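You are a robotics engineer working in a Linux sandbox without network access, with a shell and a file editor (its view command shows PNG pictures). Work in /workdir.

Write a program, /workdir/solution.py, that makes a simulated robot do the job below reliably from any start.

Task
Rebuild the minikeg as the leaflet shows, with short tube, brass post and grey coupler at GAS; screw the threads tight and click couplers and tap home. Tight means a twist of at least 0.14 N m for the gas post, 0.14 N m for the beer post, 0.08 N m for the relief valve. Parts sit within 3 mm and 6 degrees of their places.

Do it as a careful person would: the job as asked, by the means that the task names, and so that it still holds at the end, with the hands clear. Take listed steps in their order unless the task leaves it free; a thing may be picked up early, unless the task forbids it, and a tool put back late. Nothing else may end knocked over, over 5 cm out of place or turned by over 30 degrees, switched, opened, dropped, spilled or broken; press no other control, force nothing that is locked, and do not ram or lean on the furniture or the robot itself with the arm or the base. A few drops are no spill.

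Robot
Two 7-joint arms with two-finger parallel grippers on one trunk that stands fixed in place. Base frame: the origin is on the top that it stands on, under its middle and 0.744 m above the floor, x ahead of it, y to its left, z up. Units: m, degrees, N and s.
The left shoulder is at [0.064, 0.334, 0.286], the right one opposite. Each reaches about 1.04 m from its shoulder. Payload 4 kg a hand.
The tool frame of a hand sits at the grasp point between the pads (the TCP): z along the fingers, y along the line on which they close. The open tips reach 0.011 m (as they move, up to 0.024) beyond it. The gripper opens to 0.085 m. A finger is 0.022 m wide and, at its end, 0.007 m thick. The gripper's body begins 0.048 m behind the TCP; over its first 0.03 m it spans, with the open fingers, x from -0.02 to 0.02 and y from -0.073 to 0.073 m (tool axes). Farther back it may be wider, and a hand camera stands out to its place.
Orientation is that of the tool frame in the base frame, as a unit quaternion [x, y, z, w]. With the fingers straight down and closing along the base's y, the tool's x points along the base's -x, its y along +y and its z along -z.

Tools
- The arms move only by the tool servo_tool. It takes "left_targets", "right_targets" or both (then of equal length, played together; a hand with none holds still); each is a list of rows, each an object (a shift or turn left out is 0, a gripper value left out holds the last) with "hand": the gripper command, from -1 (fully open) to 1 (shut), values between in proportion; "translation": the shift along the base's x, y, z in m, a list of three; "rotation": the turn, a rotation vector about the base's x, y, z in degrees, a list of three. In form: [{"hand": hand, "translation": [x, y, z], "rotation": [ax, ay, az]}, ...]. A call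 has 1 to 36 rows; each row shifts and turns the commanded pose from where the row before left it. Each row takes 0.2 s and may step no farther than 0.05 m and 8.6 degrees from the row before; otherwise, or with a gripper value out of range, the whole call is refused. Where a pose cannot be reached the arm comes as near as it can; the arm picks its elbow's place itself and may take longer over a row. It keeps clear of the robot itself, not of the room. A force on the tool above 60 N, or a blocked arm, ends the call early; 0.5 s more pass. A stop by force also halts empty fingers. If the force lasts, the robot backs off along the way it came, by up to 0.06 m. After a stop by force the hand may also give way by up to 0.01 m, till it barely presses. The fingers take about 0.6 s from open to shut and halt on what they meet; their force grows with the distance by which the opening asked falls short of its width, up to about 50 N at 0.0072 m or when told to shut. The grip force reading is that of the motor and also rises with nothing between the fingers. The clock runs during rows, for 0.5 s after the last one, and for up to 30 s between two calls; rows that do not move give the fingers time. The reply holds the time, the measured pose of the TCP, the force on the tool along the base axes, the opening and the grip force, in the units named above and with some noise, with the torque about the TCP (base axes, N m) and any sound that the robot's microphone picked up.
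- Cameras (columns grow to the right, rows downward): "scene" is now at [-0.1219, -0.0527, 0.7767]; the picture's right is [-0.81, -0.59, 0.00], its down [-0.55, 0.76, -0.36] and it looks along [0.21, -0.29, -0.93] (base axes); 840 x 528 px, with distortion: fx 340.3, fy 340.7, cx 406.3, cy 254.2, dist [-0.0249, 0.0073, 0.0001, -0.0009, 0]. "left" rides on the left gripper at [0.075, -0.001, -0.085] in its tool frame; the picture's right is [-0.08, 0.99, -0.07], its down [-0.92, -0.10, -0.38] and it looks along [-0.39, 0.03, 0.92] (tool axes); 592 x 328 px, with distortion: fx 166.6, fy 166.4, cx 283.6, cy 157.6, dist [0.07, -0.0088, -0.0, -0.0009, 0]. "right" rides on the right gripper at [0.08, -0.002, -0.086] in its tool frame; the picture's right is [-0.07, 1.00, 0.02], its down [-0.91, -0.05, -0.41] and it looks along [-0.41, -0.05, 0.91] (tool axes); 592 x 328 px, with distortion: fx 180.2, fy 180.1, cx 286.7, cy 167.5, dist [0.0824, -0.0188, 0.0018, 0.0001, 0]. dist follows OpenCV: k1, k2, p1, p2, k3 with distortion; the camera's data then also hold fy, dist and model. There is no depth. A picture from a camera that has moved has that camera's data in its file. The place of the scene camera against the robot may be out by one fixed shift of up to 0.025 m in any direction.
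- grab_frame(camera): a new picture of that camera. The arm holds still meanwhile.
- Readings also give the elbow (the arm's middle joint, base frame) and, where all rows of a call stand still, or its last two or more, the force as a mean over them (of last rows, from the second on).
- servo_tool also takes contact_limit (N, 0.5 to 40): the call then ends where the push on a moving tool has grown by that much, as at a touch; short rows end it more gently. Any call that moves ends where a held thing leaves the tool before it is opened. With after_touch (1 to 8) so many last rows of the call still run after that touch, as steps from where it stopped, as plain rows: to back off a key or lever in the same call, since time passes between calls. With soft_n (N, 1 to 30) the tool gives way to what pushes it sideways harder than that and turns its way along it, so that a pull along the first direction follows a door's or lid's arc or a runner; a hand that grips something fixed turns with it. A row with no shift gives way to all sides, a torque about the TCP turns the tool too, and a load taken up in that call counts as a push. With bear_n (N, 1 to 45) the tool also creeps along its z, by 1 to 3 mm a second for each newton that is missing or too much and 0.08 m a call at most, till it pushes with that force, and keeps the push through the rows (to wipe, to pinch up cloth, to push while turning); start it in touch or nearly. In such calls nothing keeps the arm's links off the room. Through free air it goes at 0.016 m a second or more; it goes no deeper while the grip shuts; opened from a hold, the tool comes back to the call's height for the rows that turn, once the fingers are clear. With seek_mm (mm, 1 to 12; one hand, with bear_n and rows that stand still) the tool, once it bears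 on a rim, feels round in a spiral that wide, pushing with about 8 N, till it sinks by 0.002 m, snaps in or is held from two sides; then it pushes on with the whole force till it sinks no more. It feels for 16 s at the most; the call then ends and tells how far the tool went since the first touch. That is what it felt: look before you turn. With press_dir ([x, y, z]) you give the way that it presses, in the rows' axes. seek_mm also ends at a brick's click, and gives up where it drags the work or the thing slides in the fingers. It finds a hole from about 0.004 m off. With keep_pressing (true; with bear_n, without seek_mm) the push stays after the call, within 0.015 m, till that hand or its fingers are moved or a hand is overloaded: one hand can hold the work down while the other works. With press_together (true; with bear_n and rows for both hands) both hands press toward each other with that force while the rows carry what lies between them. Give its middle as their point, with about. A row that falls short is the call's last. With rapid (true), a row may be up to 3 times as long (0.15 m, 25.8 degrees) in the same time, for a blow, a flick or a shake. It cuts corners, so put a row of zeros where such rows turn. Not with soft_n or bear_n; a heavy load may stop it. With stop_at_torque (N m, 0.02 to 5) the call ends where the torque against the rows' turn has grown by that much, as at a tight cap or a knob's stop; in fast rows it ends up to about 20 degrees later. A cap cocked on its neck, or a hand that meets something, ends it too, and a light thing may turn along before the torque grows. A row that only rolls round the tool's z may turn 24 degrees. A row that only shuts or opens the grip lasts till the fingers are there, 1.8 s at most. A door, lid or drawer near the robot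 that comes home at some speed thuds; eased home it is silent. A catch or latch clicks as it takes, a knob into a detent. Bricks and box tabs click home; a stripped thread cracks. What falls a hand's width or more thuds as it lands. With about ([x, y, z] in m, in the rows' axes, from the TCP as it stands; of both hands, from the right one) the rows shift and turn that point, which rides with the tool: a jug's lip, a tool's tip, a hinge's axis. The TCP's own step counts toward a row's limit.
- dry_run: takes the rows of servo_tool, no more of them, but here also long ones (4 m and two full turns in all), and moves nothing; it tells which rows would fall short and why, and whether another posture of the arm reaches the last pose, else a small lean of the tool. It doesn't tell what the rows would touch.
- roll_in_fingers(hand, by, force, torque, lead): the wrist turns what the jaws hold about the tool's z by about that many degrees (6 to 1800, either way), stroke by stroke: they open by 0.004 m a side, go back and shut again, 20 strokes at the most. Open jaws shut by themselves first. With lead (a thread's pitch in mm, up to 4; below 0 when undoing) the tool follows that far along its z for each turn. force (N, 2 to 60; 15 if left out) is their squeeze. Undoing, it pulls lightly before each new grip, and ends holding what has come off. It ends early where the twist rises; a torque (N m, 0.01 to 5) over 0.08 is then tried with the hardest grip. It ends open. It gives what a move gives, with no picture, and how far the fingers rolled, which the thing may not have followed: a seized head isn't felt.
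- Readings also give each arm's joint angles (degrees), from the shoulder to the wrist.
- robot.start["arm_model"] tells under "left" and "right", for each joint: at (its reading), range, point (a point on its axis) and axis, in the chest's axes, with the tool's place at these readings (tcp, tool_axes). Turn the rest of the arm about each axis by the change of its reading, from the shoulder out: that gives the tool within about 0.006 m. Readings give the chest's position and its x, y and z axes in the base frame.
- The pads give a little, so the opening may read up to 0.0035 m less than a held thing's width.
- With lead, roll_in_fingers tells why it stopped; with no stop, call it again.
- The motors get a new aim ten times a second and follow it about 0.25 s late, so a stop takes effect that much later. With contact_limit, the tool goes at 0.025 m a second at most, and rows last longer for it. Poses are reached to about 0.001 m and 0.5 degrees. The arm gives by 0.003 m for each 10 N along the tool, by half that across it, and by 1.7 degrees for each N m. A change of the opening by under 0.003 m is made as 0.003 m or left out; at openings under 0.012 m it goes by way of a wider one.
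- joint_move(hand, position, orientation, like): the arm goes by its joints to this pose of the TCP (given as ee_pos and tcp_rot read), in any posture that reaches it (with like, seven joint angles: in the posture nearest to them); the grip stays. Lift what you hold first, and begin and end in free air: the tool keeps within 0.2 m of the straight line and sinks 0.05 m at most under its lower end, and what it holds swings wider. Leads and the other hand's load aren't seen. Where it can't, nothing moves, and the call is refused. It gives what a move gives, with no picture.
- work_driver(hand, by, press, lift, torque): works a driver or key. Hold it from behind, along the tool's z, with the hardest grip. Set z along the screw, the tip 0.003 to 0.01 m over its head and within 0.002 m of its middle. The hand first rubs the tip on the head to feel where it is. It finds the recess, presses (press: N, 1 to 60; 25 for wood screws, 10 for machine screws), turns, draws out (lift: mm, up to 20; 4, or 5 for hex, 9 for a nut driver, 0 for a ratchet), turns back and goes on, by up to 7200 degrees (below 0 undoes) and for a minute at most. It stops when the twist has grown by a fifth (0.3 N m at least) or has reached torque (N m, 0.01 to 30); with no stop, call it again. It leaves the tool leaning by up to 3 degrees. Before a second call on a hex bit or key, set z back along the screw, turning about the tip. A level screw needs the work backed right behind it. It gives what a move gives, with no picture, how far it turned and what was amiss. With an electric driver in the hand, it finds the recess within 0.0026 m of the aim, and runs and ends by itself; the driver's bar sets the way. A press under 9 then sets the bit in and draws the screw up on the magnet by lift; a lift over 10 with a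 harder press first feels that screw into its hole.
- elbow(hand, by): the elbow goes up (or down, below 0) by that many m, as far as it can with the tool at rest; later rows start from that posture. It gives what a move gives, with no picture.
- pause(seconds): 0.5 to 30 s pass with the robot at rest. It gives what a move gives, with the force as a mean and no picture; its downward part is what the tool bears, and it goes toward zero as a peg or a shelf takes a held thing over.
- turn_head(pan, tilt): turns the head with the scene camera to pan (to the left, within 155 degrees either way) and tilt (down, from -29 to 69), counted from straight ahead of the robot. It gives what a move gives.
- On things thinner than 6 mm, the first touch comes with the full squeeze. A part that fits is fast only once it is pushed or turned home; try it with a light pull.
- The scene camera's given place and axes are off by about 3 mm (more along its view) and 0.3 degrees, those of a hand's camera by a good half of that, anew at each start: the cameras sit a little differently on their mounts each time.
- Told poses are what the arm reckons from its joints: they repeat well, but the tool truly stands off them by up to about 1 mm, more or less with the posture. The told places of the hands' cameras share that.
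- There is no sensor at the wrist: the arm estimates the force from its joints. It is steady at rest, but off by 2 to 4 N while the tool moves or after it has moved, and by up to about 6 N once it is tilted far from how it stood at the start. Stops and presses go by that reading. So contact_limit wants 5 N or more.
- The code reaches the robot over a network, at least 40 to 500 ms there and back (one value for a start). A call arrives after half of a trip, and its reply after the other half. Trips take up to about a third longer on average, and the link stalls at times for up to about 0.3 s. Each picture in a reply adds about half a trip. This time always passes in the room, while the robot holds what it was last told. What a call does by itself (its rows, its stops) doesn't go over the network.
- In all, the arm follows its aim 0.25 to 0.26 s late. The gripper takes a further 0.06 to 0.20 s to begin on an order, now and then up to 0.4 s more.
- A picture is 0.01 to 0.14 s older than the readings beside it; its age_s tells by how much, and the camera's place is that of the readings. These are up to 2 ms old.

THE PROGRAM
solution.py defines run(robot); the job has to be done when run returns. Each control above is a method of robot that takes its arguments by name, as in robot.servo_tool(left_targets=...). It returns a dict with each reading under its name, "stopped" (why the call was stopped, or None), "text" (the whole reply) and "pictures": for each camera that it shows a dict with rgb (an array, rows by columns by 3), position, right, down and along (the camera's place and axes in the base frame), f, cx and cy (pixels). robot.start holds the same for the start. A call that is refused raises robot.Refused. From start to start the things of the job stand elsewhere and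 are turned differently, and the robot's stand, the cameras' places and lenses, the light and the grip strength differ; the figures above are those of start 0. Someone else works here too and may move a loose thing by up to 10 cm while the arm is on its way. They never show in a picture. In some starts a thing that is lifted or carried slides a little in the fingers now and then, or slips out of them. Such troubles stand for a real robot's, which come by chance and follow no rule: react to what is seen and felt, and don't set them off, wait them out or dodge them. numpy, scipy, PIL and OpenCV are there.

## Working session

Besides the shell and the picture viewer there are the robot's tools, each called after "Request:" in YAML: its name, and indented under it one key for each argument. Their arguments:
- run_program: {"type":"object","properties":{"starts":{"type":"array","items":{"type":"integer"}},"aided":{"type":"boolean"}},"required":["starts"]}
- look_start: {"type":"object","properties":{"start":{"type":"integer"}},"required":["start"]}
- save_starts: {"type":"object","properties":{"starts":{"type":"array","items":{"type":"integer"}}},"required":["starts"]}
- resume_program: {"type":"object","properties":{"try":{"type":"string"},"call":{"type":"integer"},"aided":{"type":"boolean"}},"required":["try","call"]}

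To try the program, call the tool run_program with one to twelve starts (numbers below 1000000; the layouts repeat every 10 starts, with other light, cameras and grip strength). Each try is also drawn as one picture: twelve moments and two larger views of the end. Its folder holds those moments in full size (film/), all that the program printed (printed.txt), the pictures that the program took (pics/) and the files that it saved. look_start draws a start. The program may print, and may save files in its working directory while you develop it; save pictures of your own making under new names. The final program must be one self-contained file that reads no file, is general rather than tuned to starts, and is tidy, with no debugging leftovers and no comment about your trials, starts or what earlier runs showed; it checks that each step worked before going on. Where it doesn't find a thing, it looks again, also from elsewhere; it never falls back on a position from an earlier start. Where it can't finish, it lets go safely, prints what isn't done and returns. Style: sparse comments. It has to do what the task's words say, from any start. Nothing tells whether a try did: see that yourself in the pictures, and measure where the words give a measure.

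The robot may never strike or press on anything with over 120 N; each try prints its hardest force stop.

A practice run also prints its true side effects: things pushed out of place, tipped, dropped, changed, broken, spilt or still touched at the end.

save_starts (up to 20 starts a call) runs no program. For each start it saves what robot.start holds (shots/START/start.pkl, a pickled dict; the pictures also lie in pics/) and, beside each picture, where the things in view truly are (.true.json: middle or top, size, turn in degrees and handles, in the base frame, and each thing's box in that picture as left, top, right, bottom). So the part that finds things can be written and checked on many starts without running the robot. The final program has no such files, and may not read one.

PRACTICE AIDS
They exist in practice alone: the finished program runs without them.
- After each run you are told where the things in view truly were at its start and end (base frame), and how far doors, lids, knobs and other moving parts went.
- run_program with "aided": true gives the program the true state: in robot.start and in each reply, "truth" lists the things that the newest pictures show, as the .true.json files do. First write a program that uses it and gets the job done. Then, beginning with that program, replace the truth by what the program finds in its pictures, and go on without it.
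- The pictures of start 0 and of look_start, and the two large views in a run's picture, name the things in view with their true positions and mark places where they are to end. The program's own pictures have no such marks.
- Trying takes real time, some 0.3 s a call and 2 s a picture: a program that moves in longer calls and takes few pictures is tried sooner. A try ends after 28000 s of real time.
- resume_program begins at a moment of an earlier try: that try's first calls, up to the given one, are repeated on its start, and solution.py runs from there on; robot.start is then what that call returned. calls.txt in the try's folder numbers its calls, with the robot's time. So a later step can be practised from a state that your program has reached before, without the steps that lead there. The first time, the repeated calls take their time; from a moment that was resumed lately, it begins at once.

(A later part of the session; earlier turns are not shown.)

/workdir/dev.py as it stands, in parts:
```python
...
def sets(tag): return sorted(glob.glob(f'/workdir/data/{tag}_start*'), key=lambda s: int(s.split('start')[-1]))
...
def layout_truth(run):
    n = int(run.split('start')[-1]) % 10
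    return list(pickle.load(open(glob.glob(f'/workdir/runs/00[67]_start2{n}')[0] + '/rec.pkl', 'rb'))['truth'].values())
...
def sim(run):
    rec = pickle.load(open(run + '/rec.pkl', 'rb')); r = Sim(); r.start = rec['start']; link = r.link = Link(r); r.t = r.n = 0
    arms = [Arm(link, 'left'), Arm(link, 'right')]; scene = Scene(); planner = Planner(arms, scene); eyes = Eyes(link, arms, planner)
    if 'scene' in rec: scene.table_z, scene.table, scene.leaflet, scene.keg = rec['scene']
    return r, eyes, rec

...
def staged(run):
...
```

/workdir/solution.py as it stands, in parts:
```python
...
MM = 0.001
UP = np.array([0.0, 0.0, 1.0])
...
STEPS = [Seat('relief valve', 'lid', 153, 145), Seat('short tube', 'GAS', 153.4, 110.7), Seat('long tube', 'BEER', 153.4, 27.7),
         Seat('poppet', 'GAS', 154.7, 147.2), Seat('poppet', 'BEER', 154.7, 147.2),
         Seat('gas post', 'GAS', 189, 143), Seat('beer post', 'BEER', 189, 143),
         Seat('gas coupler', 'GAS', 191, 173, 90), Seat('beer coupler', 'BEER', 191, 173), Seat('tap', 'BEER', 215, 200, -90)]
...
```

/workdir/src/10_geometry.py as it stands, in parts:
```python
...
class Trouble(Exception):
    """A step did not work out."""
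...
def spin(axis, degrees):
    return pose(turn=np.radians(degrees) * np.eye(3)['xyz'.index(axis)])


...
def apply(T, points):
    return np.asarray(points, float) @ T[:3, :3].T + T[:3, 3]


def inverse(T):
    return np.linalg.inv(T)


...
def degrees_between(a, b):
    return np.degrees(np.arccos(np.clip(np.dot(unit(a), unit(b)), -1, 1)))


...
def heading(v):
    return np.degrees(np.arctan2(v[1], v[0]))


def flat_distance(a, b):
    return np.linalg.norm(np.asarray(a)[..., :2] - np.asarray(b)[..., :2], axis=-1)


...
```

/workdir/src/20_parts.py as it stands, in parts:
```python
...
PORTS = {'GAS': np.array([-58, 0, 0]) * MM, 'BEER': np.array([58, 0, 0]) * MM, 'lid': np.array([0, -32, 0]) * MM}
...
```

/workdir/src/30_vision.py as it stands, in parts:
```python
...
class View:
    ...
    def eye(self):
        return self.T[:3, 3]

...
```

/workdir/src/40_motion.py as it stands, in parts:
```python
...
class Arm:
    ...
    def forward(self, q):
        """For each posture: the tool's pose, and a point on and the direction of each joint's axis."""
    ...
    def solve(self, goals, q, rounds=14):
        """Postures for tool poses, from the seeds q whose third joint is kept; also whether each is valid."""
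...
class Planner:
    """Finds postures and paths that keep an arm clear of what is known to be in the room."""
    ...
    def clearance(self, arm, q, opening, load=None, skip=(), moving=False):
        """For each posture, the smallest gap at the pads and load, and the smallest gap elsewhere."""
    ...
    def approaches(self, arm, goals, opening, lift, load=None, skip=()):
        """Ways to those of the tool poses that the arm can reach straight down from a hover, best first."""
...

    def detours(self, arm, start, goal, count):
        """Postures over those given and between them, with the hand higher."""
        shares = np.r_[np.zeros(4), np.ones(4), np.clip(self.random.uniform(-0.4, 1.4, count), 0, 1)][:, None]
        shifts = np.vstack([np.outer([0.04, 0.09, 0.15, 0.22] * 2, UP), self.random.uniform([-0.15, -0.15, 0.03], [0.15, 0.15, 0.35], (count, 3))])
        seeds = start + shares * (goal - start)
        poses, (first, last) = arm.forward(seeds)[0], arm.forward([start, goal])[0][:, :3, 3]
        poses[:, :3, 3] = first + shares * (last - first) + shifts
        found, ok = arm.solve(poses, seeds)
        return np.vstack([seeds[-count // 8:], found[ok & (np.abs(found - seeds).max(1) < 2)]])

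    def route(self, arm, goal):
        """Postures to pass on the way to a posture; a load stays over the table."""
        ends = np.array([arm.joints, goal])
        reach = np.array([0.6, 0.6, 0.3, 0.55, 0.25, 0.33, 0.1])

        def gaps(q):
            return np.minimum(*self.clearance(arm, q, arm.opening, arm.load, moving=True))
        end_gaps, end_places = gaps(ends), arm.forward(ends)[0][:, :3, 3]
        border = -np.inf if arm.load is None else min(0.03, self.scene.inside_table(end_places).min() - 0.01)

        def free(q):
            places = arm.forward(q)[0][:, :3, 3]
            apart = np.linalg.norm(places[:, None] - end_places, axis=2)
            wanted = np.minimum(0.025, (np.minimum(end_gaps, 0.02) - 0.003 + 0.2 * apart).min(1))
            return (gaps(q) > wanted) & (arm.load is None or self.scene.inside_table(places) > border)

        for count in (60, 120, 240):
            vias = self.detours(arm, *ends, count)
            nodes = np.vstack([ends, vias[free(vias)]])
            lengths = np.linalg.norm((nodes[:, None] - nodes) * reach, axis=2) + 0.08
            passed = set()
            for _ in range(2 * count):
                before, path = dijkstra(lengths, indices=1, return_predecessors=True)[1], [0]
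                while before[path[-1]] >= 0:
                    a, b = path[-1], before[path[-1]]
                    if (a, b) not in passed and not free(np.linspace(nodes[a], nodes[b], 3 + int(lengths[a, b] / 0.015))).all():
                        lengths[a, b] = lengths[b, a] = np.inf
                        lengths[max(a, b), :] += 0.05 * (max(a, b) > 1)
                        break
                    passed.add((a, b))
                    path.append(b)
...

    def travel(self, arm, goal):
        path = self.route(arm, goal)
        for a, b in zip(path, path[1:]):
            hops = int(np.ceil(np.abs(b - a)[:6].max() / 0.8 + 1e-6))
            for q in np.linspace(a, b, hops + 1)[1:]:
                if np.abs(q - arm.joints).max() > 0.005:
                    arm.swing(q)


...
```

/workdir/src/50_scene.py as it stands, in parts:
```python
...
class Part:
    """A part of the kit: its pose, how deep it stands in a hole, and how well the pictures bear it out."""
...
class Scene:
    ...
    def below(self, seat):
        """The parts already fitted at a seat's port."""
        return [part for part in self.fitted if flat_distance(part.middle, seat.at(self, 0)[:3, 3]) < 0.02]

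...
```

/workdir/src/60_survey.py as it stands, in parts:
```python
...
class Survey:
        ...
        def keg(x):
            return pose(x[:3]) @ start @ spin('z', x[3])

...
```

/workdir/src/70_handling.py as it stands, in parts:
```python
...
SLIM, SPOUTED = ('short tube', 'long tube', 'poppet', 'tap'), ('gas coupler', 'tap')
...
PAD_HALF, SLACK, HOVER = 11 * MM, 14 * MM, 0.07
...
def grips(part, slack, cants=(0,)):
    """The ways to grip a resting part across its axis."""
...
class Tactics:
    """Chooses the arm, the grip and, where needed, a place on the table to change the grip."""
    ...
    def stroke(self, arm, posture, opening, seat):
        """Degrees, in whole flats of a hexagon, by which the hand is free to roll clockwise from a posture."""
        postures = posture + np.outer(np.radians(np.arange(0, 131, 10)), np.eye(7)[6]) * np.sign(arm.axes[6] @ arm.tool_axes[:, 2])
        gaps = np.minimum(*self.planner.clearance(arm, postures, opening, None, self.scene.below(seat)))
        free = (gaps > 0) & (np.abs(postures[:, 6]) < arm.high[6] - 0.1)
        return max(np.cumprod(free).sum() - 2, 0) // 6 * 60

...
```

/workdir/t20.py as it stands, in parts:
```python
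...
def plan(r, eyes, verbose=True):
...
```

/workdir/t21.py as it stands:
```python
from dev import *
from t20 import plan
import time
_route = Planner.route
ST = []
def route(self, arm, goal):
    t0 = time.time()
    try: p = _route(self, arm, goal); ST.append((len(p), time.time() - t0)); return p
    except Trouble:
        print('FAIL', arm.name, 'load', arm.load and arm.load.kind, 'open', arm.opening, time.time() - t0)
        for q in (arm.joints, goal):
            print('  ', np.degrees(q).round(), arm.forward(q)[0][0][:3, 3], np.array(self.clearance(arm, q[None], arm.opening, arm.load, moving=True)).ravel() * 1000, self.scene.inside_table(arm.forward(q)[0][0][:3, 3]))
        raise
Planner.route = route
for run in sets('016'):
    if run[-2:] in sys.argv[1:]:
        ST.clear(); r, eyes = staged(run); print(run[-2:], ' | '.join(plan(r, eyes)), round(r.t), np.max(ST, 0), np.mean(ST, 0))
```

```bash
cd /workdir && cat > t22.py <<'EOF'
from dev import *
from t20 import plan
_route = Planner.route
def route(self, arm, goal):
    try: return _route(self, arm, goal)
    except Trouble:
        print('FAIL', arm.name, 'load', arm.load and arm.load.kind)
        v = self.detours(arm, arm.joints, goal, 60)
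        G = lambda q: np.minimum(*self.clearance(arm, q, arm.opening, arm.load, moving=True)) * 1000
        for q in v[:30]:
            print(arm.forward(q)[0][0, :3, 3], np.degrees(q).round(), G(np.linspace(arm.joints, q, 9)).round(), G(np.linspace(q, goal, 9)).round())
        raise
Planner.route = route
for run in sets('016'):
    if run[-2:] in sys.argv[1:]:
        r, eyes = staged(run); print(run[-2:], ' | '.join(plan(r, eyes)), round(r.t))
EOF
(python3 t22.py 33 > o1.txt 2>&1 & python3 t22.py 31 > o2.txt 2>&1; wait); tail -32 o1.txt; cat o2.txt
```

```text
FAIL right load None
[ 0.39 -0.07  0.21] [ 36.  29.   0.  87.  -1.  76. -59.] [199. 206. 215. 209. 163. 133. 123.  83.  58.] [58. 49. 31. 18. 16. 37. 50. 20. 15.]
[ 0.34 -0.01  0.19] [ 47.  32.   0.  87.  -1.  75. -66.] [199. 207. 216. 192. 147. 125. 104.  65.  41.] [41. 27. 17. 15. 30. 52. 36. 19. 15.]
[0.3  0.03 0.18] [ 55.  34.   0.  86.  -1.  75. -71.] [199. 208. 217. 180. 138. 123.  74.  48.  21.] [21. 15. 16. 29. 47. 50. 26. 16. 15.]
[0.19 0.08 0.15] [ 71.  39.   0.  85.  -2.  73. -81.] [199. 209. 217. 160. 126.  95.  52.  23.  34.] [34. 45. 55. 48. 33. 22. 18. 13. 15.]
[0.03 0.11 0.1 ] [ 93.  44.   0.  84.  -2.  72. -94.] [199. 211. 200. 138. 124.  61.  23.  46.  15.] [15. 15. 15. 15. 15. 15. 15. 15. 15.]
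[ 0.23 -0.62  0.36] [-60.   3.   0.  93.  -0.  83.  -0.] [199. 199. 199. 199. 199. 199. 199. 199. 199.] [199. 211. 200. 138. 124.  61.  23.  46.  15.]
[0.03 0.11 0.1 ] [ 93.  44.   0.  84.  -2.  72. -94.] [199. 211. 200. 138. 124.  61.  23.  46.  15.] [15. 15. 15. 15. 15. 15. 15. 15. 15.]
[0.09 0.1  0.12] [ 85.  42.   0.  84.  -2.  72. -89.] [199. 210. 209. 145. 123.  67.  36.  20.  23.] [23. 21. 20. 17. 15. 14. 13. 14. 15.]
[ 0.23 -0.62  0.4 ] [-60.   3.   0.  86.  -0.  91.  -0.] [199. 199. 200. 200. 200. 200. 200. 199. 199.] [199. 210. 196. 133. 118.  61.  33.  48.  15.]
[ 0.23 -0.62  0.45] [-60.   4.   0.  77.  -0. 100.  -0.] [199. 200. 201. 201. 199. 198. 197. 196. 194.] [194. 206. 189. 124. 109.  61.  45.  52.  15.]
[ 0.23 -0.62  0.51] [-60.   6.   0.  63.  -0. 111.  -0.] [199. 202. 202. 200. 199. 194. 189. 184. 175.] [175. 193. 180. 111.  95.  64.  60.  57.  15.]
[0.03 0.11 0.14] [ 93.  41.   0.  82.  -2.  77. -94.] [199. 210. 203. 143. 129.  74.  44.  50.  17.] [17. 17. 16. 16. 16. 15. 15. 15. 15.]
[0.03 0.11 0.19] [ 93.  38.   0.  78.  -2.  84. -95.] [199. 208. 207. 148. 135.  93.  56.  78.  20.] [20. 18. 17. 16. 15. 15. 15. 15. 15.]
[0.03 0.11 0.25] [ 93.  35.   0.  72.  -2.  93. -95.] [199. 207. 210. 152. 139. 120.  90.  92.  23.] [23. 19. 17. 15. 13. 13. 13. 13. 15.]
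[0.03 0.11 0.32] [ 93.  33.   0.  62.  -2. 105. -95.] [199. 207. 211. 154. 141. 148. 137. 104.  20.] [20. 20. 14. 10.  8.  7.  8. 11. 15.]
[-0.08 -0.03  0.15] [ 108.   28.    0.  106.   -7.   65. -106.] [199. 203. 203. 182. 113.  50.  28. -33. -38.] [-38. -36. -42. -53. -40. -26. -11.   5.  15.]
[ 0.2  -0.65  0.39] [-66.   5.   0.  86.  -0.  90.   6.] [199. 200. 201. 202. 203. 204. 204. 204. 204.] [204. 214. 204. 131. 109.  59.  31.  46.  15.]
[ 0.3  -0.53  0.49] [-41.   3.   0.  69.  -0. 109. -16.] [199. 200. 199. 196. 194. 192. 187. 181. 176.] [176. 193. 164. 126. 110.  73.  51.  63.  15.]
[ 0.37 -0.62  0.44] [-44.  16.   0.  63.  -0. 101. -16.] [199. 207. 211. 215. 212. 210. 207. 204. 202.] [202. 171. 100.  71.  61.  32.  46.  67.  15.]
[ 0.19 -0.35  0.43] [ -6. -18.   0. 100.   0. 107. -30.] [199. 185. 171. 158. 145. 133. 120. 101.  84.] [ 84. 114. 139. 160. 127.  57.  40.  32.  15.]
[0.02 0.17 0.21] [ 93.  45.   0.  60.  -2.  95. -95.] [199. 213. 193. 125. 104.  83. 103.  82. -35.] [-35. -31. -27. -22. -16. -10.  -2.   6.  15.]
[-0.03  0.13  0.34] [  98.   37.    0.   52.   -4.  111. -101.] [199. 209. 199. 140. 130. 152. 154.  64.   7.] [ 7. 20. 13.  7.  3.  2.  4.  8. 15.]
[ 0.24 -0.55  0.45] [-51.  -4.   0.  84.  -0. 100.  -9.] [199. 196. 194. 191. 188. 184. 180. 176. 172.] [166. 188. 205. 154. 135.  78.  40.  52.  15.]
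[ 0.06 -0.03  0.3 ] [ 85.  12.   0.  96.  -5.  88. -94.] [199. 197. 197. 200. 193. 150. 108. 103.  39.] [ 39.  35.  14.   4. -19. -12.  -1.   9.  15.]
[ 0.17 -0.09  0.4 ] [ 69.   7.   0.  85.   3. 107. -74.] [199. 194. 189. 186. 184. 173. 160. 148. 124.] [124. 111.  98.  82.  49.  18.   4.  12.  15.]
[-0.05  0.05  0.14] [ 102.   36.    0.   91.   -5.   72. -102.] [199. 207. 205. 156. 125.  73.  13.  -1. -30.] [-30. -23. -18. -11.  -4.   1.   8.  14.  15.]
[ 0.34 -0.69  0.47] [-53.  24.   0.  45.   0. 113.  -2.] [199. 210. 214. 210. 205. 201. 196. 190. 180.] [180. 173.  78.  34.  48.  13.  59.  69.  15.]
[0.15 0.01 0.32] [ 78.  21.   0.  81.   3.  98. -81.] [199. 200. 201. 195. 178. 185. 151. 112.  83.] [83. 75. 53. 29. 13.  7. 12. 16. 15.]
[ 0.12 -0.67  0.46] [-80.   6.   0.  72.  -0. 102.  20.] [199. 201. 203. 203. 203. 203. 203. 200. 197.] [197. 205. 210. 135.  90.  55.  50.  44.  15.]
[0.13 0.09 0.37] [ 82.  31.   0.  57.   2. 112. -83.] [199. 206. 209. 163. 139. 155. 175. 139.  52.] [52. 39. 25. 14.  6.  2.  2.  7. 15.]
33 relief: r90!E r60 r0/120 | shortt: r30 | longtu: l0 | poppet: r90 NO CLEAR PATH FOR THE RIGHT ARM | poppet: l15 | gaspos: r90! NO CLEAR PATH FOR THE RIGHT ARM | beerpo: l70 r60 r0/120 | gascou: r104 r63 r0 | beerco: l64 l0 | tap: r0 339
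FAIL right load beer coupler
[ 0.28 -0.54  0.09] [  11.   59.   30.  103.   17.   72. -145.] [ 69.  38.   2. -33. -40. -20.  10.  31.  60.] [60. 60. 60. 60. 60. 60. 60. 60. 60.]
[ 0.42 -0.01  0.09] [ 24.  46.   0.  89. -30.  63. -46.] [69. 69. 69. 69. 69. 69. 69. 69. 69.] [ 69.  38.   2. -33. -40. -20.  10.  31.  60.]
[ 0.42 -0.1   0.06] [ 22.  48.   4.  91. -23.  64. -60.] [69. 64. 59. 54. 50. 45. 41. 37. 33.] [ 33.   0. -30. -42. -29.  -6.  15.  35.  60.]
[ 0.42 -0.01  0.09] [ 24.  46.   0.  89. -30.  63. -46.] [69. 69. 69. 69. 69. 69. 69. 69. 69.] [ 69.  38.   2. -33. -40. -20.  10.  31.  60.]
[ 0.35 -0.4   0.04] [  15.   55.   20.   98.    2.   69. -113.] [ 69.  47.  28.   1. -24. -41. -39. -26.  -8.] [-8.  3. 11. 17. 24. 32. 40. 50. 60.]
[ 0.41 -0.21  0.03] [ 20.  50.  10.  94. -14.  66. -79.] [ 69.  58.  47.  38.  29.  15.   2. -10. -23.] [-23. -40. -40. -27. -10.  10.  23.  40.  60.]
[ 0.42 -0.1   0.06] [ 22.  48.   5.  91. -23.  65. -61.] [69. 64. 59. 54. 49. 44. 40. 36. 32.] [ 32.  -1. -31. -42. -29.  -6.  15.  35.  60.]
[ 0.4  -0.26  0.03] [ 19.  51.  13.  95. -10.  67. -88.] [ 69.  55.  42.  30.  14.  -3. -18. -33. -41.] [-41. -40. -30. -16.   2.  15.  27.  42.  60.]
[ 0.42 -0.01  0.13] [ 24.  42.   0.  87. -29.  68. -48.] [ 69.  74.  79.  84.  89.  94.  99. 104. 106.] [106.  54.   7. -29. -37. -18.  12.  35.  60.]
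[ 0.42 -0.01  0.18] [ 24.  38.   0.  84. -28.  74. -52.] [ 69.  81.  92. 103. 110. 116. 121. 126. 132.] [132.  71.  17. -21. -32. -15.  13.  39.  60.]
[ 0.42 -0.01  0.24] [ 24.  34.   0.  79. -27.  82. -56.] [ 69.  88. 107. 118. 128. 138. 144. 150. 156.] [156.  97.  34.  -9. -24. -10.  14.  44.  60.]
[ 0.42 -0.01  0.31] [ 24.  31.   0.  71. -27.  92. -61.] [ 69.  96. 121. 137. 151. 162. 172. 182. 193.] [193. 138.  71.  14. -10.  -1.  19.  49.  60.]
[ 0.28 -0.54  0.13] [  11.   54.   30.  104.   20.   76. -145.] [ 69.  43.   0. -35. -39. -16.  16.  54.  95.] [95. 94. 90. 85. 80. 75. 70. 65. 60.]
[ 0.28 -0.54  0.18] [  11.   47.   30.  103.   23.   81. -143.] [ 69.  43.   0. -35. -37.  -5.  37.  77. 117.] [117. 111. 105. 100.  96.  93.  83.  71.  60.]
[ 0.28 -0.54  0.24] [  11.   40.   30.  102.   26.   89. -141.] [ 69.  45.   2. -32. -31.  12.  63. 106. 143.] [143. 142. 132. 120. 109. 100.  94.  79.  60.]
[ 0.28 -0.54  0.31] [  11.   33.   30.   98.   30.   98. -137.] [ 69.  49.   3. -22. -25.  24.  92. 143. 138.] [138. 142. 146. 144. 130. 113. 100.  87.  60.]
[0.33 0.1  0.32] [ 41.  29.   0.  74. -30.  84. -75.] [ 69.  96. 112. 121. 126. 137. 154. 176. 200.] [200. 161. 116.  38. -13. -22.  -1.  39.  60.]
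[0.48 0.07 0.37] [ 29.  48.   0.  28. -30. 112. -78.] [ 69. 101. 134. 165. 163. 162. 161. 160. 159.] [159. 155. 151. 121.  73.  45.  38.  43.  60.]
[ 0.26 -0.49  0.17] [  18.   48.   30.  108.   18.   81. -147.] [ 69.  44.  -0. -45. -67. -33.  -5.  33.  70.] [70. 67. 66. 67. 69. 72. 77. 70. 60.]
[ 0.24 -0.46  0.28] [   7.   17.   19.  109.   18.   91. -103.] [ 69.  55.  18. -14.  -9. -21.  35.  96.  99.] [ 99. 111. 111. 103. 102.  96.  86.  82.  60.]
[ 0.4  -0.03  0.24] [ 27.  33.   2.  81. -25.  83. -65.] [ 69.  88. 106. 115. 123. 129. 133. 138. 142.] [142.  84.  21. -21. -27. -12.  13.  47.  60.]
[ 0.38 -0.1   0.19] [ 21.  30.   2.  95. -23.  75. -56.] [69. 83. 84. 82. 80. 76. 75. 70. 63.] [ 63.  12. -26. -54. -35. -10.  17.  47.  60.]
[ 0.26 -0.53  0.19] [  -0.   31.   21.  111.   21.   75. -108.] [ 69.  46.   5. -25. -33.  -1.  51.  90. 131.] [131. 123. 116. 112. 107.  95.  83.  71.  60.]
[ 0.41 -0.11  0.12] [ 28.  43.   8.  86. -18.  78. -83.] [69. 72. 75. 78. 74. 69. 63. 57. 52.] [ 52.   7. -28. -38. -27.  -8.  22.  45.  60.]
[ 0.41 -0.64  0.34] [  -3.   49.   30.   61.   32.  109. -118.] [ 69.  64.  47.  54.  85. 136. 174. 176. 160.] [160. 171. 168. 163. 158. 130. 103.  80.  60.]
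[ 0.24 -0.37  0.22] [  30.   33.   26.  112.    9.   89. -141.] [ 69.  54.  17. -20. -52. -45. -24.  13.  29.] [29. 14. 17. 33. 41. 43. 51. 68. 60.]
[ 0.27 -0.08  0.22] [ 33.  19.   4. 107. -24.  72. -72.] [69. 88. 87. 86. 78. 76. 73. 61. 56.] [ 56.  24. -24. -43. -64. -22.   6.  44.  60.]
[0.29 0.07 0.36] [ 41.  21.   0.  78. -30.  87. -77.] [ 69. 103. 117. 124. 136. 156. 181. 210. 203.] [203. 185. 118.  44. -12. -22.  -0.  37.  60.]
[ 0.34 -0.25  0.26] [ 14.  20.   8.  97.  -9.  90. -73.] [69. 78. 67. 56. 39. 41. 26. 21. 33.] [ 33.  19. -20.  -2.  15.  36.  46.  62.  60.]
[ 0.38 -0.57  0.24] [   1.   45.   25.   79.   22.   95. -114.] [ 69.  59.  34.  20.  30.  60. 106. 161. 186.] [186. 178. 157. 137. 118. 101.  86.  72.  60.]
31 relief: r50 r0/120 | shortt: r0 | longtu: r0 | poppet: r0 | poppet: r0 | gaspos: r110 l50 l0/120 | beerpo: r100 r60 r0/120 | gascou: r64 r0 | beerco: r64 NO CLEAR PATH FOR THE RIGHT ARM | tap: r0 259
```

```bash
cd /workdir && python3 - <<'EOF'
s = open('src/40_motion.py').read()
a = s.index('    def detours(self, arm, start'); b = s.index('    def travel(self, arm, goal):')
new = '''    def detours(self, arm, start, goal, count):
        """Postures over those given and between them, with the hand higher."""
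        shares = np.r_[[0] * 3, [1] * 3, [0.5] * 3, np.clip(self.random.uniform(-0.3, 1.3, count), 0, 1)][:, None]
        shifts = np.vstack([np.outer([0.05, 0.12, 0.2] * 3, UP), self.random.uniform([-0.15, -0.15, 0.03], [0.15, 0.15, 0.35], (count, 3))])
        seeds = start + shares * (goal - start)
        poses, (first, last) = arm.forward(seeds)[0], arm.forward([start, goal])[0][:, :3, 3]
        poses[:, :3, 3] = first + shares * (last - first) + shifts
        found, ok = arm.solve(poses, seeds)
        return found[ok & (np.abs(found - seeds).max(1) < 2)]

    def route(self, arm, goal):
        """Postures to pass on the way to a posture; a load stays over the table."""
        ends = np.array([arm.joints, goal])
        levers = np.array([0.6, 0.6, 0.3, 0.55, 0.25, 0.33, 0.1])

        def gaps(q):
            return np.minimum(*self.clearance(arm, q, arm.opening, arm.load, moving=True))
        end_gaps, end_places = gaps(ends), arm.forward(ends)[0][:, :3, 3]

        def free(q, margin):
            places = arm.forward(q)[0][:, :3, 3]
            apart = np.linalg.norm(places[:, None] - end_places, axis=2)
            clear = gaps(q) > np.minimum(margin, (np.minimum(end_gaps, 0.02) - 0.003 + 0.2 * apart).min(1))
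            inside = self.scene.inside_table
            return clear & (arm.load is None or inside(places) > min(margin, inside(end_places).min() - 0.01))

        def joined(a, b, margin):
            return free(np.linspace(a, b, 8 + int(np.linalg.norm((a - b) * levers) / 0.015)), margin).all()

        if joined(*ends, 0.025):
            return ends
        for count, margin in ((12, 0.025), (40, 0.018), (70, 0.008)):
            vias = np.vstack([ends, self.detours(arm, *ends, count)])
            nodes = vias[free(vias, margin)]
            lengths = np.linalg.norm((nodes[:, None] - nodes) * levers, axis=2) + 0.08
            for share in (0.5, 0.25, 0.75):
                a, b = np.nonzero(np.triu(np.isfinite(lengths)))
                blocked = ~free(nodes[a] + share * (nodes[b] - nodes[a]), margin)
                lengths[a[blocked], b[blocked]] = lengths[b[blocked], a[blocked]] = np.inf
            while (onward := dijkstra(lengths, indices=1, return_predecessors=True)[1])[0] >= 0:
                path = [0]
                while path[-1] != 1 and joined(nodes[path[-1]], nodes[onward[path[-1]]], margin):
                    path.append(onward[path[-1]])
                if path[-1] == 1:
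                    return nodes[path]
                lengths[path[-1], onward[path[-1]]] = lengths[onward[path[-1]], path[-1]] = np.inf
        raise Trouble(f'no clear path for the {arm.name} arm')

'''
s = s[:a] + new + s[b:]
open('src/40_motion.py', 'w').write(s)
EOF
python3 --version
(python3 t21.py 31 33 35 30 36 > o1.txt 2>&1 & python3 t21.py 32 38 37 39 34 > o2.txt 2>&1; wait); cat o1.txt o2.txt
```

```text
Python 3.13.15
30 relief: r110 r60 r0/120 | shortt: r0 | longtu: l0 | poppet: r0 | poppet: l0 | gaspos: r60 r0/120 | beerpo: r120 r60 r0/120 | gascou: r63 r0 | beerco: r114 r64 r0 | tap: l0 313 [3.  0.1] [2.37 0.03]
31 relief: r50 r0/120 | shortt: r0 | longtu: r0 | poppet: r0 | poppet: r0 | gaspos: r110 l50 l0/120 | beerpo: r100 r60 r0/120 | gascou: r64 r0 | beerco: r64 r0 | tap: r0 280 [4.   0.13] [2.71 0.05]
FAIL right load poppet open 0.026000000000000002 0.14723920822143555
   [ 79.  46.   0.  78.  -0.  56. -78.] [0.16 0.23 0.1 ] [63.23 39.11] 0.2333443271180818
   [130.  82.  65.  87.  10.  90.  66.] [ 0.22 -0.01  0.21] [28.5  12.88] 0.27140467134397506
33 relief: r90!E r60 r0/120 | shortt: r30 | longtu: l0 | poppet: r90 NO CLEAR PATH FOR THE RIGHT ARM | poppet: l15 | gaspos: r90! r60 r0/120 | beerpo: l70 r60 r0/120 | gascou: r104 r63 r0 | beerco: l64 l0 | tap: r0 397 [4.   0.56] [2.64 0.07]
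35 relief: l90 l60 l0/120 | shortt: l15 | longtu: l0 | poppet: r0 | poppet: r0 | gaspos: l60 l0/120 | beerpo: r60 l0/120 | gascou: r64 l0 | beerco: r64 l0 | tap: r0 346 [4.   0.14] [2.4  0.04]
36 relief: r90 r60 r0/120 | shortt: r0 | longtu: r0 | poppet: r0 | poppet: r0 | gaspos: r60 r0/120 | beerpo: l60 l0/120 | gascou: r114 r63 r0 | beerco: r64 r0 | tap: r0 266 [4.  0.1] [2.55 0.05]
32 relief: r70 r60 r0/120 | shortt: r0 | longtu: r0 | poppet: r0 | poppet: r0 | gaspos: r110 r60 r0/120 | beerpo: r60 r0/120 | gascou: r64 r0 | beerco: r64 r0 | tap: r0 266 [4.   0.11] [2.64 0.05]
34 relief: r60 r0/120 | shortt: r60 | longtu: r15 | poppet: r0 | poppet: r0 | gaspos: r60 r0/120 | beerpo: r60 l0/120 | gascou: r64 r0 | beerco: r74 r64 r0 | tap: r0 271 [4.   0.15] [2.61 0.05]
37 relief: r90! r60 r0/120 | shortt: r0 | longtu: r15 | poppet: r0 | poppet: r0 | gaspos: l60 r0/120 | beerpo: r120 r120 r120 r120 r120 LOOP | gascou: r63 r0 | beerco: r64 r0 | tap: r0 238 [3.   0.16] [2.45 0.04]
38 relief: r60 r0/120 | shortt: r15 | longtu: r0 | poppet: r0 | poppet: r0 | gaspos: r60 r0/120 | beerpo: r60 r0/120 | gascou: r63 r0 | beerco: l64 r0 | tap: r0 259 [4.  0.1] [2.62 0.05]
39 relief: r60 r0/120 | shortt: r15 | longtu: r0 | poppet: r0 | poppet: r0 | gaspos: r60 r0/120 | beerpo: r60 l0/120 | gascou: r64 r0 | beerco: r124 r54 r0 | tap: r0 258 [3.   0.11] [2.56 0.05]
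```

```bash
cd /workdir && cat > t22.py <<'EOF'
from dev import *
r, eyes = staged(sets('016')[7]); sc = eyes.scene; T = Tactics(eyes.planner)
for seat in STEPS[:6]:
    part = [p for p in sc.loose if p.kind == seat.kind][0]; sc.loose.remove(part); sc.fitted.append(Part(seat.kind, seat.at(sc, seat.home)))
seat = STEPS[6]; part = [p for p in sc.loose if p.kind == seat.kind][0]
print(sc.keg[:3, 3], heading(sc.keg[:3, 0]), seat.at(sc, 150)[:3, 3], sc.leaflet[:3, 3])
up = [g for g in grips(Part(part.kind, np.eye(4)), SLACK) if g.slant < 1]
for arm in eyes.arms:
    g = up[0]
    goals = [seat.at(sc, seat.home) @ spin('z', turn) @ inverse(g.T) for turn in range(0, 360, 15)]
    ways = eyes.planner.approaches(arm, goals, g.opening, (seat.clear - seat.home) * MM + 0.03, g, sc.below(seat))
    print(arm.name, flat_distance(arm.base, goals[0][:3, 3]), [(w.index, T.stroke(arm, w.posture, g.opening, seat)) for w in ways])
    G = np.array(goals)
    for sw in (0, 30, -30, 65, -65):
        q, ok = arm.solve(G, arm.seeds(G, np.radians(sw)))
        print(sw, ok.sum(), np.degrees(q[0]).round(), (np.array(eyes.planner.clearance(arm, q, g.opening, None, sc.below(seat))) * 1000).round())
EOF
python3 t22.py
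```

```text
[ 0.27 -0.3  -0.  ] -143.11187644391862 [ 0.22 -0.33  0.15] [ 0.02 -0.63 -0.  ]
left 0.6834689009920765 []
0 22 [76. 61.  0. 30.  0. 89. 67.] [[ 4.  2.  2.  2.  2.  2.  2.  2.  2.  2.  2.  2.  4.  2.  2.  2.  2.  2.  2.  2.  2.  2.  2.  2.]
 [16. 26. 30. 30. 30. 25. 19. 16. 15. 16. 20. 26. 33. 31. 30. 30. 30. 25. 19. 15.  8. -1. -0. 10.]]
30 23 [ 83.  62.  30.  31. -26.  91.  75.] [[ 4.  2.  2.  2.  2.  2.  2.  2.  2.  2.  2.  2.  4.  2.  2.  2.  2.  2.  2.  2.  2.  2.  2.  2.]
 [16. 26. 30. 30. 30. 25. 19. 16. 15. 16. 20. 26. 33. 31. 30. 30. 30. 25. 19. 15.  8. -1. -0. 10.]]
-30 23 [ 70.  64. -30.  29.  27.  91.  59.] [[ 4.  2.  2.  2.  2.  2.  2.  2.  2.  2.  2.  2.  4.  2.  2.  2.  2.  2.  2.  2.  2.  2.  2.  2.]
 [16. 26. 30. 30. 30. 25. 19. 16. 15. 16. 20. 26. 33. 31. 30. 30. 30. 25. 19. 15.  8. -1. -0. 10.]]
65 22 [ 90.  67.  65.  32. -57.  97.  82.] [[ 4.  2.  2.  2.  2.  2.  2.  2.  2.  2.  2.  2.  4.  2.  2.  2.  2.  2.  2.  2.  2.  2.  2.  2.]
 [16. 26. 30. 30. 30. 25. 19. 16. 15. 16. 20. 26. 33. 31. 30. 30. 30. 25. 19. 15.  8. -1. -0. 10.]]
-65 22 [ 66.  70. -65.  29.  59.  97.  52.] [[ 4.  2.  2.  2.  2.  2.  2.  2.  2.  2.  2.  2.  4.  2.  2.  2.  2.  2.  2.  2.  2.  2.  2.  2.]
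 [16. 26. 30. 30. 30. 25. 19. 16. 15. 16. 20. 26. 33. 31. 30. 30. 30. 25. 19. 15.  8. -1. -0. 10.]]
right 0.15890548492393483 []
0 0 [  -2.   -9.    0.  143.   -0.   45. -141.] [[  4.   2.   2.   2.   2.   2.   2.   2.   2.   2.   2.   2.   4.   2.   2.   2.   2.   2.   2.   2.   2.   2.   2.   2.]
 [  6.  16.  30.  27.  28.  25.  19.  16.  15.  16.  20.  26.  33.  31.  30.  27.  28.  25.  14.   5.  -2. -11. -10.   0.]]
30 0 [  34.  -11.   30.  144.    8.   46. -153.] [[  4.   2.   2.   2.   2.   2.   2.   2.   2.   2.   2.   2.   4.   2.   2.   2.   2.   2.   2.   2.   2.   2.   2.   2.]
 [  6.  16.  30.  27.  28.  25.  19.  16.  15.  16.  20.  26.  33.  31.  30.  27.  28.  25.  14.   5.  -2. -11. -10.   0.]]
-30 0 [ -38.  -10.  -30.  143.   -7.   46. -130.] [[  4.   2.   2.   2.   2.   2.   2.   2.   2.   2.   2.   2.   4.   2.   2.   2.   2.   2.   2.   2.   2.   2.   2.   2.]
 [  6.  16.  30.  27.  28.  25.  19.  16.  15.  16.  20.  26.  33.  31.  30.  27.  28.  25.  14.   5.  -2. -11. -10.   0.]]
65 0 [104. -43.  65. 145.  46.  63. 145.] [[-13. -12. -11.  -8.  -8.  -7.  -8.  -8.  -8.  -9.  -9.  -9. -10. -10. -12. -11. -11. -12. -12. -13. -13. -13. -13. -14.]
 [  7.  16.  17.  19.  21.  22.  21.  21.  16.  12.  11.  12.  16.  17.  16.  16.  16.  17.  16.  12.   5.   1.  -1.   1.]]
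-65 0 [-90. -19. -65. 142. -26.  47. -98.] [[-7. -8. -6. -6. -6. -6. -6. -7. -7. -7. -7. -7. -7. -7. -6. -6. -6. -6. -6. -7. -7. -7. -7. -8.]
 [18. 21. 22. 23. 23. 23. 20. 13.  8.  6.  8. 12. 18. 21. 22. 23. 23. 23. 20. 13.  8.  6.  8. 12.]]
```

```bash
cd /workdir && cat > t22.py <<'EOF'
from dev import *
np.set_printoptions(precision=3)
for run in sets('016'):
    r, eyes, rec = sim(run); sc = eyes.scene
    print(run[-2:], sc.keg[:3, 3], round(heading(sc.keg[:3, 0])), [(p, np.array([flat_distance(a.base, apply(sc.keg, PORTS[p])) for a in eyes.arms])) for p in PORTS], eyes.arms[1].base, np.degrees(eyes.arms[1].high[3]))
EOF
python3 t22.py
```

```text
30 [ 0.23  -0.301 -0.004] 93 [('GAS', array([0.711, 0.175])), ('BEER', array([0.597, 0.188])), ('lid', array([0.661, 0.204]))] [ 0.06 -0.33  0.  ] 145.0
31 [ 0.305 -0.256 -0.007] -64 [('GAS', array([0.577, 0.253])), ('BEER', array([0.693, 0.272])), ('lid', array([0.638, 0.225]))] [ 0.06 -0.33  0.  ] 145.0
32 [ 0.293 -0.299 -0.004] 107 [('GAS', array([0.728, 0.25 ])), ('BEER', array([0.612, 0.233])), ('lid', array([0.673, 0.266]))] [ 0.06 -0.33  0.  ] 145.0
33 [ 0.22  -0.076 -0.001] -103 [('GAS', array([0.391, 0.355])), ('BEER', array([0.486, 0.246])), ('lid', array([0.42 , 0.291]))] [ 0.06 -0.33  0.  ] 145.0
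34 [ 0.276 -0.274 -0.005] -146 [('GAS', array([0.629, 0.278])), ('BEER', array([0.658, 0.169])), ('lid', array([0.61 , 0.214]))] [ 0.06 -0.33  0.  ] 145.0
35 [ 0.22  -0.206 -0.003] 87 [('GAS', array([0.614, 0.17 ])), ('BEER', array([0.505, 0.244])), ('lid', array([0.571, 0.227]))] [ 0.06 -0.33  0.  ] 145.0
36 [ 0.237 -0.266 -0.002] 98 [('GAS', array([0.679, 0.185])), ('BEER', array([0.564, 0.208])), ('lid', array([0.627, 0.219]))] [ 0.06 -0.33  0.  ] 145.0
37 [ 0.265 -0.3   -0.003] -143 [('GAS', array([0.646, 0.26 ])), ('BEER', array([0.683, 0.159])), ('lid', array([0.632, 0.194]))] [ 0.06 -0.33  0.  ] 145.0
38 [ 0.29  -0.289 -0.002] -22 [('GAS', array([0.623, 0.187])), ('BEER', array([0.701, 0.285])), ('lid', array([0.685, 0.219]))] [ 0.06 -0.33  0.  ] 145.0
39 [ 0.299 -0.28  -0.005] 57 [('GAS', array([0.691, 0.208])), ('BEER', array([0.623, 0.288])), ('lid', array([0.681, 0.268]))] [ 0.06 -0.33  0.  ] 145.0
```

```bash
cd /workdir && cat > t22.py <<'EOF'
from dev import *
for run in sets('016')[0:4:3]:
    for t in layout_truth(run): print({k: v for k, v in t.items() if k not in ('box',)})
for run in sets('016'):
    r, eyes = staged(run)
    print(run[-2:], [(p.kind, round(degrees_between(p.T[:3,2], UP)), round(p.buried*1000)) for p in eyes.scene.loose if abs(p.T[2,2])>.5 or p.kind in SLIM], [(b.half*2000).round().tolist() for b in eyes.scene.blocks])
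EOF
python3 t22.py; cat t7.py t17.py
```

```text
{'name': 'party minikeg', 'centre': [0.229, -0.302, 0.074], 'size': [0.192, 0.192, 0.155], 'yaw': 93.0, 'tilt': 0, 'foot_top_z': [-0.004, 0.151]}
{'name': 'short dip tube', 'centre': [0.399, -0.039, 0.018], 'size': [0.016, 0.016, 0.044], 'yaw': 142.0, 'tilt': 0, 'foot_top_z': [-0.004, 0.04]}
{'name': 'poppet', 'centre': [0.22, -0.729, 0.017], 'size': [0.012, 0.012, 0.041], 'yaw': -68.0, 'tilt': 0, 'foot_top_z': [-0.004, 0.037]}
{'name': 'long dip tube', 'centre': [0.104, -0.127, 0.064], 'size': [0.016, 0.016, 0.127], 'yaw': 119.0, 'tilt': 0, 'foot_top_z': [0.0, 0.127]}
{'name': 'poppet', 'centre': [0.143, -0.079, 0.05], 'size': [0.012, 0.012, 0.041], 'yaw': -162.0, 'tilt': 0, 'foot_top_z': [0.029, 0.07]}
{'name': 'gas post', 'centre': [0.285, -0.021, 0.009], 'size': [0.026, 0.03, 0.048], 'yaw': 136.0, 'tilt': 90, 'foot_top_z': [-0.004, 0.022]}
{'name': 'gas coupler', 'centre': [0.333, -0.595, 0.009], 'size': [0.033, 0.052, 0.042], 'yaw': -132.0, 'tilt': 93, 'foot_top_z': [-0.015, 0.033]}
{'name': 'beer post', 'centre': [0.362, -0.512, 0.009], 'size': [0.026, 0.03, 0.048], 'yaw': 157.0, 'tilt': 90, 'foot_top_z': [-0.004, 0.022]}
{'name': 'beer coupler', 'centre': [0.286, -0.472, 0.012], 'size': [0.033, 0.033, 0.042], 'yaw': 132.0, 'tilt': 94, 'foot_top_z': [-0.006, 0.03]}
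{'name': 'relief valve', 'centre': [0.359, -0.386, 0.006], 'size': [0.02, 0.02, 0.029], 'yaw': -67.0, 'tilt': 90, 'foot_top_z': [-0.004, 0.016]}
{'name': 'keg tap', 'centre': [0.198, -0.043, 0.058], 'size': [0.02, 0.06, 0.073], 'yaw': 51.0, 'tilt': 0, 'foot_top_z': [0.021, 0.094]}
{'name': 'low oak block', 'centre': [0.177, -0.631, 0.006], 'size': [0.19, 0.06, 0.02], 'yaw': 54.0, 'tilt': 0, 'foot_top_z': [-0.004, 0.016]}
{'name': 'leaflet', 'centre': [-0.113, -0.64, 0.129], 'size': [0.42, 0.193, 0.265], 'yaw': 85.0, 'tilt': 0, 'foot_top_z': [-0.004, 0.261]}
{'name': 'high oak block', 'centre': [0.143, -0.079, 0.016], 'size': [0.19, 0.06, 0.04], 'yaw': 51.0, 'tilt': 0, 'foot_top_z': [-0.004, 0.036]}
{'name': 'party minikeg', 'centre': [0.22, -0.076, 0.077], 'size': [0.192, 0.192, 0.155], 'yaw': -103.0, 'tilt': 0, 'foot_top_z': [-0.001, 0.155]}
{'name': 'short dip tube', 'centre': [0.138, 0.267, 0.021], 'size': [0.016, 0.016, 0.044], 'yaw': -143.0, 'tilt': 0, 'foot_top_z': [-0.001, 0.043]}
{'name': 'poppet', 'centre': [0.162, 0.225, 0.005], 'size': [0.012, 0.012, 0.041], 'yaw': 93.0, 'tilt': 90, 'foot_top_z': [-0.002, 0.012]}
{'name': 'long dip tube', 'centre': [0.221, -0.327, 0.067], 'size': [0.016, 0.016, 0.127], 'yaw': -170.0, 'tilt': 0, 'foot_top_z': [0.003, 0.13]}
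{'name': 'poppet', 'centre': [0.251, -0.382, 0.053], 'size': [0.012, 0.012, 0.041], 'yaw': 23.0, 'tilt': 0, 'foot_top_z': [0.032, 0.073]}
{'name': 'gas post', 'centre': [0.034, 0.098, 0.012], 'size': [0.026, 0.03, 0.048], 'yaw': -1.0, 'tilt': 90, 'foot_top_z': [-0.001, 0.025]}
{'name': 'gas coupler', 'centre': [0.012, 0.212, 0.012], 'size': [0.033, 0.052, 0.042], 'yaw': -31.0, 'tilt': 93, 'foot_top_z': [-0.012, 0.036]}
{'name': 'beer post', 'centre': [0.007, -0.158, 0.012], 'size': [0.026, 0.03, 0.048], 'yaw': -6.0, 'tilt': 90, 'foot_top_z': [-0.001, 0.025]}
{'name': 'beer coupler', 'centre': [0.133, -0.262, 0.015], 'size': [0.033, 0.033, 0.042], 'yaw': -6.0, 'tilt': 94, 'foot_top_z': [-0.003, 0.033]}
{'name': 'relief valve', 'centre': [0.189, 0.085, 0.009], 'size': [0.02, 0.02, 0.029], 'yaw': -126.0, 'tilt': 90, 'foot_top_z': [-0.004, 0.022]}
{'name': 'keg tap', 'centre': [0.263, -0.446, 0.061], 'size': [0.02, 0.06, 0.073], 'yaw': -61.0, 'tilt': 0, 'foot_top_z': [0.024, 0.097]}
{'name': 'leaflet', 'centre': [0.487, 0.192, 0.132], 'size': [0.42, 0.193, 0.265], 'yaw': -90.0, 'tilt': 0, 'foot_top_z': [-0.001, 0.265]}
{'name': 'high oak block', 'centre': [0.251, -0.382, 0.019], 'size': [0.19, 0.06, 0.04], 'yaw': -61.0, 'tilt': 0, 'foot_top_z': [-0.001, 0.039]}
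{'name': 'low oak block', 'centre': [0.241, 0.185, 0.009], 'size': [0.19, 0.06, 0.02], 'yaw': -95.0, 'tilt': 0, 'foot_top_z': [-0.001, 0.019]}
30 [('short tube', 0, 0), ('poppet', 0, 0), ('long tube', 0, 36), ('poppet', 0, 8), ('tap', 0, 15)] [[190.0, 60.0, 20.0], [190.0, 60.0, 40.0]]
31 [('short tube', 0, 0), ('poppet', 0, 0), ('long tube', 0, 36), ('poppet', 0, 8), ('tap', 0, 15)] [[190.0, 60.0, 20.0], [190.0, 60.0, 40.0]]
32 [('short tube', 0, 0), ('poppet', 0, 0), ('long tube', 0, 36), ('poppet', 0, 8), ('tap', 0, 15)] [[190.0, 20.0, 60.0], [190.0, 60.0, 40.0]]
33 [('short tube', 0, 0), ('poppet', 90, 0), ('long tube', 0, 36), ('poppet', 0, 8), ('tap', 0, 15)] [[190.0, 60.0, 20.0], [190.0, 60.0, 40.0]]
34 [('short tube', 0, 0), ('poppet', 0, 0), ('long tube', 0, 36), ('poppet', 0, 8), ('tap', 0, 15)] [[190.0, 60.0, 20.0], [190.0, 60.0, 40.0]]
35 [('short tube', 0, 0), ('poppet', 0, 0), ('long tube', 0, 36), ('poppet', 0, 8), ('tap', 0, 15)] [[190.0, 60.0, 40.0], [190.0, 60.0, 20.0]]
36 [('short tube', 0, 0), ('poppet', 0, 0), ('long tube', 0, 36), ('poppet', 0, 8), ('tap', 0, 15)] [[190.0, 60.0, 20.0], [190.0, 60.0, 40.0]]
37 [('short tube', 0, 0), ('poppet', 0, 0), ('long tube', 0, 36), ('poppet', 0, 8), ('tap', 0, 15)] [[190.0, 60.0, 20.0], [190.0, 60.0, 40.0]]
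38 [('short tube', 0, 0), ('poppet', 0, 0), ('long tube', 0, 36), ('poppet', 0, 8), ('tap', 0, 15)] [[190.0, 60.0, 20.0], [190.0, 60.0, 40.0]]
39 [('poppet', 0, 0), ('long tube', 0, 36), ('poppet', 0, 8), ('tap', 0, 15), ('short tube', 0, 0)] [[190.0, 20.0, 60.0], [190.0, 60.0, 40.0]]
from dev import *
import time
L=[];out=[]
rng=np.random.default_rng(0)
for run in sets('016')[int(sys.argv[1])::2]:
    for kind,t,W,scene in load_closeups(run):
        z=scene.table_z
        c=np.array(t['centre']); blk=[b for b in scene.blocks if b.distance(np.array([*c[:2],z+.01]))<0 and t['tilt']<10]
        t0=time.time()
        if blk:
            slots=apply(blk[0].T,[[x,0,blk[0].half[2]] for x in (-.062,0,.062)]); spot=slots[flat_distance(slots,c).argmin()]
            G=recognise(W,stances(SHAPES,spot,2*blk[0].half[2]-.004),.005)
        else:
            spot=np.array([*(c[:2]+rng.uniform(-.012,.012,2)),z])
            for v in W: v.mask(scene.blocks, z+.015)
            G=recognise(W,stances([k for k in SHAPES if k not in ('tap','long tube')],spot),.028)
        g=G[0]
        oth=[h for h in G if h.kind!=g.kind or degrees_between(h.T[:3,2],g.T[:3,2])>30 or (g.kind in SPOUTED and degrees_between(h.T[:3,0],g.T[:3,0])>30)]
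        print(run[-2:],f'{kind:12s}','' if kind==g.kind else g.kind.upper(),f'{g.share:.2f} {g.evidence:4.0f}',((g.middle-(spot if blk else c))*1000).round()[:2], round((heading(g.T[:3,0])-t['yaw']+270)%360-180) if kind=='tap' else '',[(h.kind,round(h.evidence)) for h in oth[:1]],{p:round(float(paint_margin(W,g,p)),1) for p in PAINTS if p in [s.paint for s in g.solids]},'%.0fs'%(time.time()-t0))
        L+=[overlay(v,[(g.solids,g.T)],c,60,1.2,.8,run[-2:]+g.kind,flip=True) for v in W if blk]; out.append((run,kind,g.kind,g.T,g.buried,g.share))
cv2.imwrite(f'v/a{sys.argv[1]}.png',grid(L,12)); pickle.dump(out,open(f'fits{sys.argv[1]}.pkl','wb'))
from dev import *
import time
for run in sets('016')[int(sys.argv[1])::2]:
    V, scene = load_new(run, lambda p: p['tag'] in ('keg', 'survey')); truth = layout_truth(run)
    scene.blocks = find_blocks(V, scene); t1 = time.time(); pickle.dump([(b.T, b.half) for b in scene.blocks], open(run + '/blocks.pkl', 'wb'))
    for v in V: v.mask(scene.blocks, scene.table_z)
    S = busy_spots(V, scene, scene.blocks + [v.arm.plate for v in V])
    parts = [t for t in truth if 'block' not in t['name'] and t['name'] not in ('leaflet', 'party minikeg')]
    print(run[-2:], ' '.join('%s%.0f:%.2f' % (lambda t: (t['name'].replace(' ', '')[:5] if flat_distance(t['centre'], p) < 0.035 else '??', flat_distance(t['centre'], p) * 1000, s))(min(parts, key=lambda t: flat_distance(t['centre'], p))) for s, p in S[:22]), round(time.time() - t1, 1))
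```

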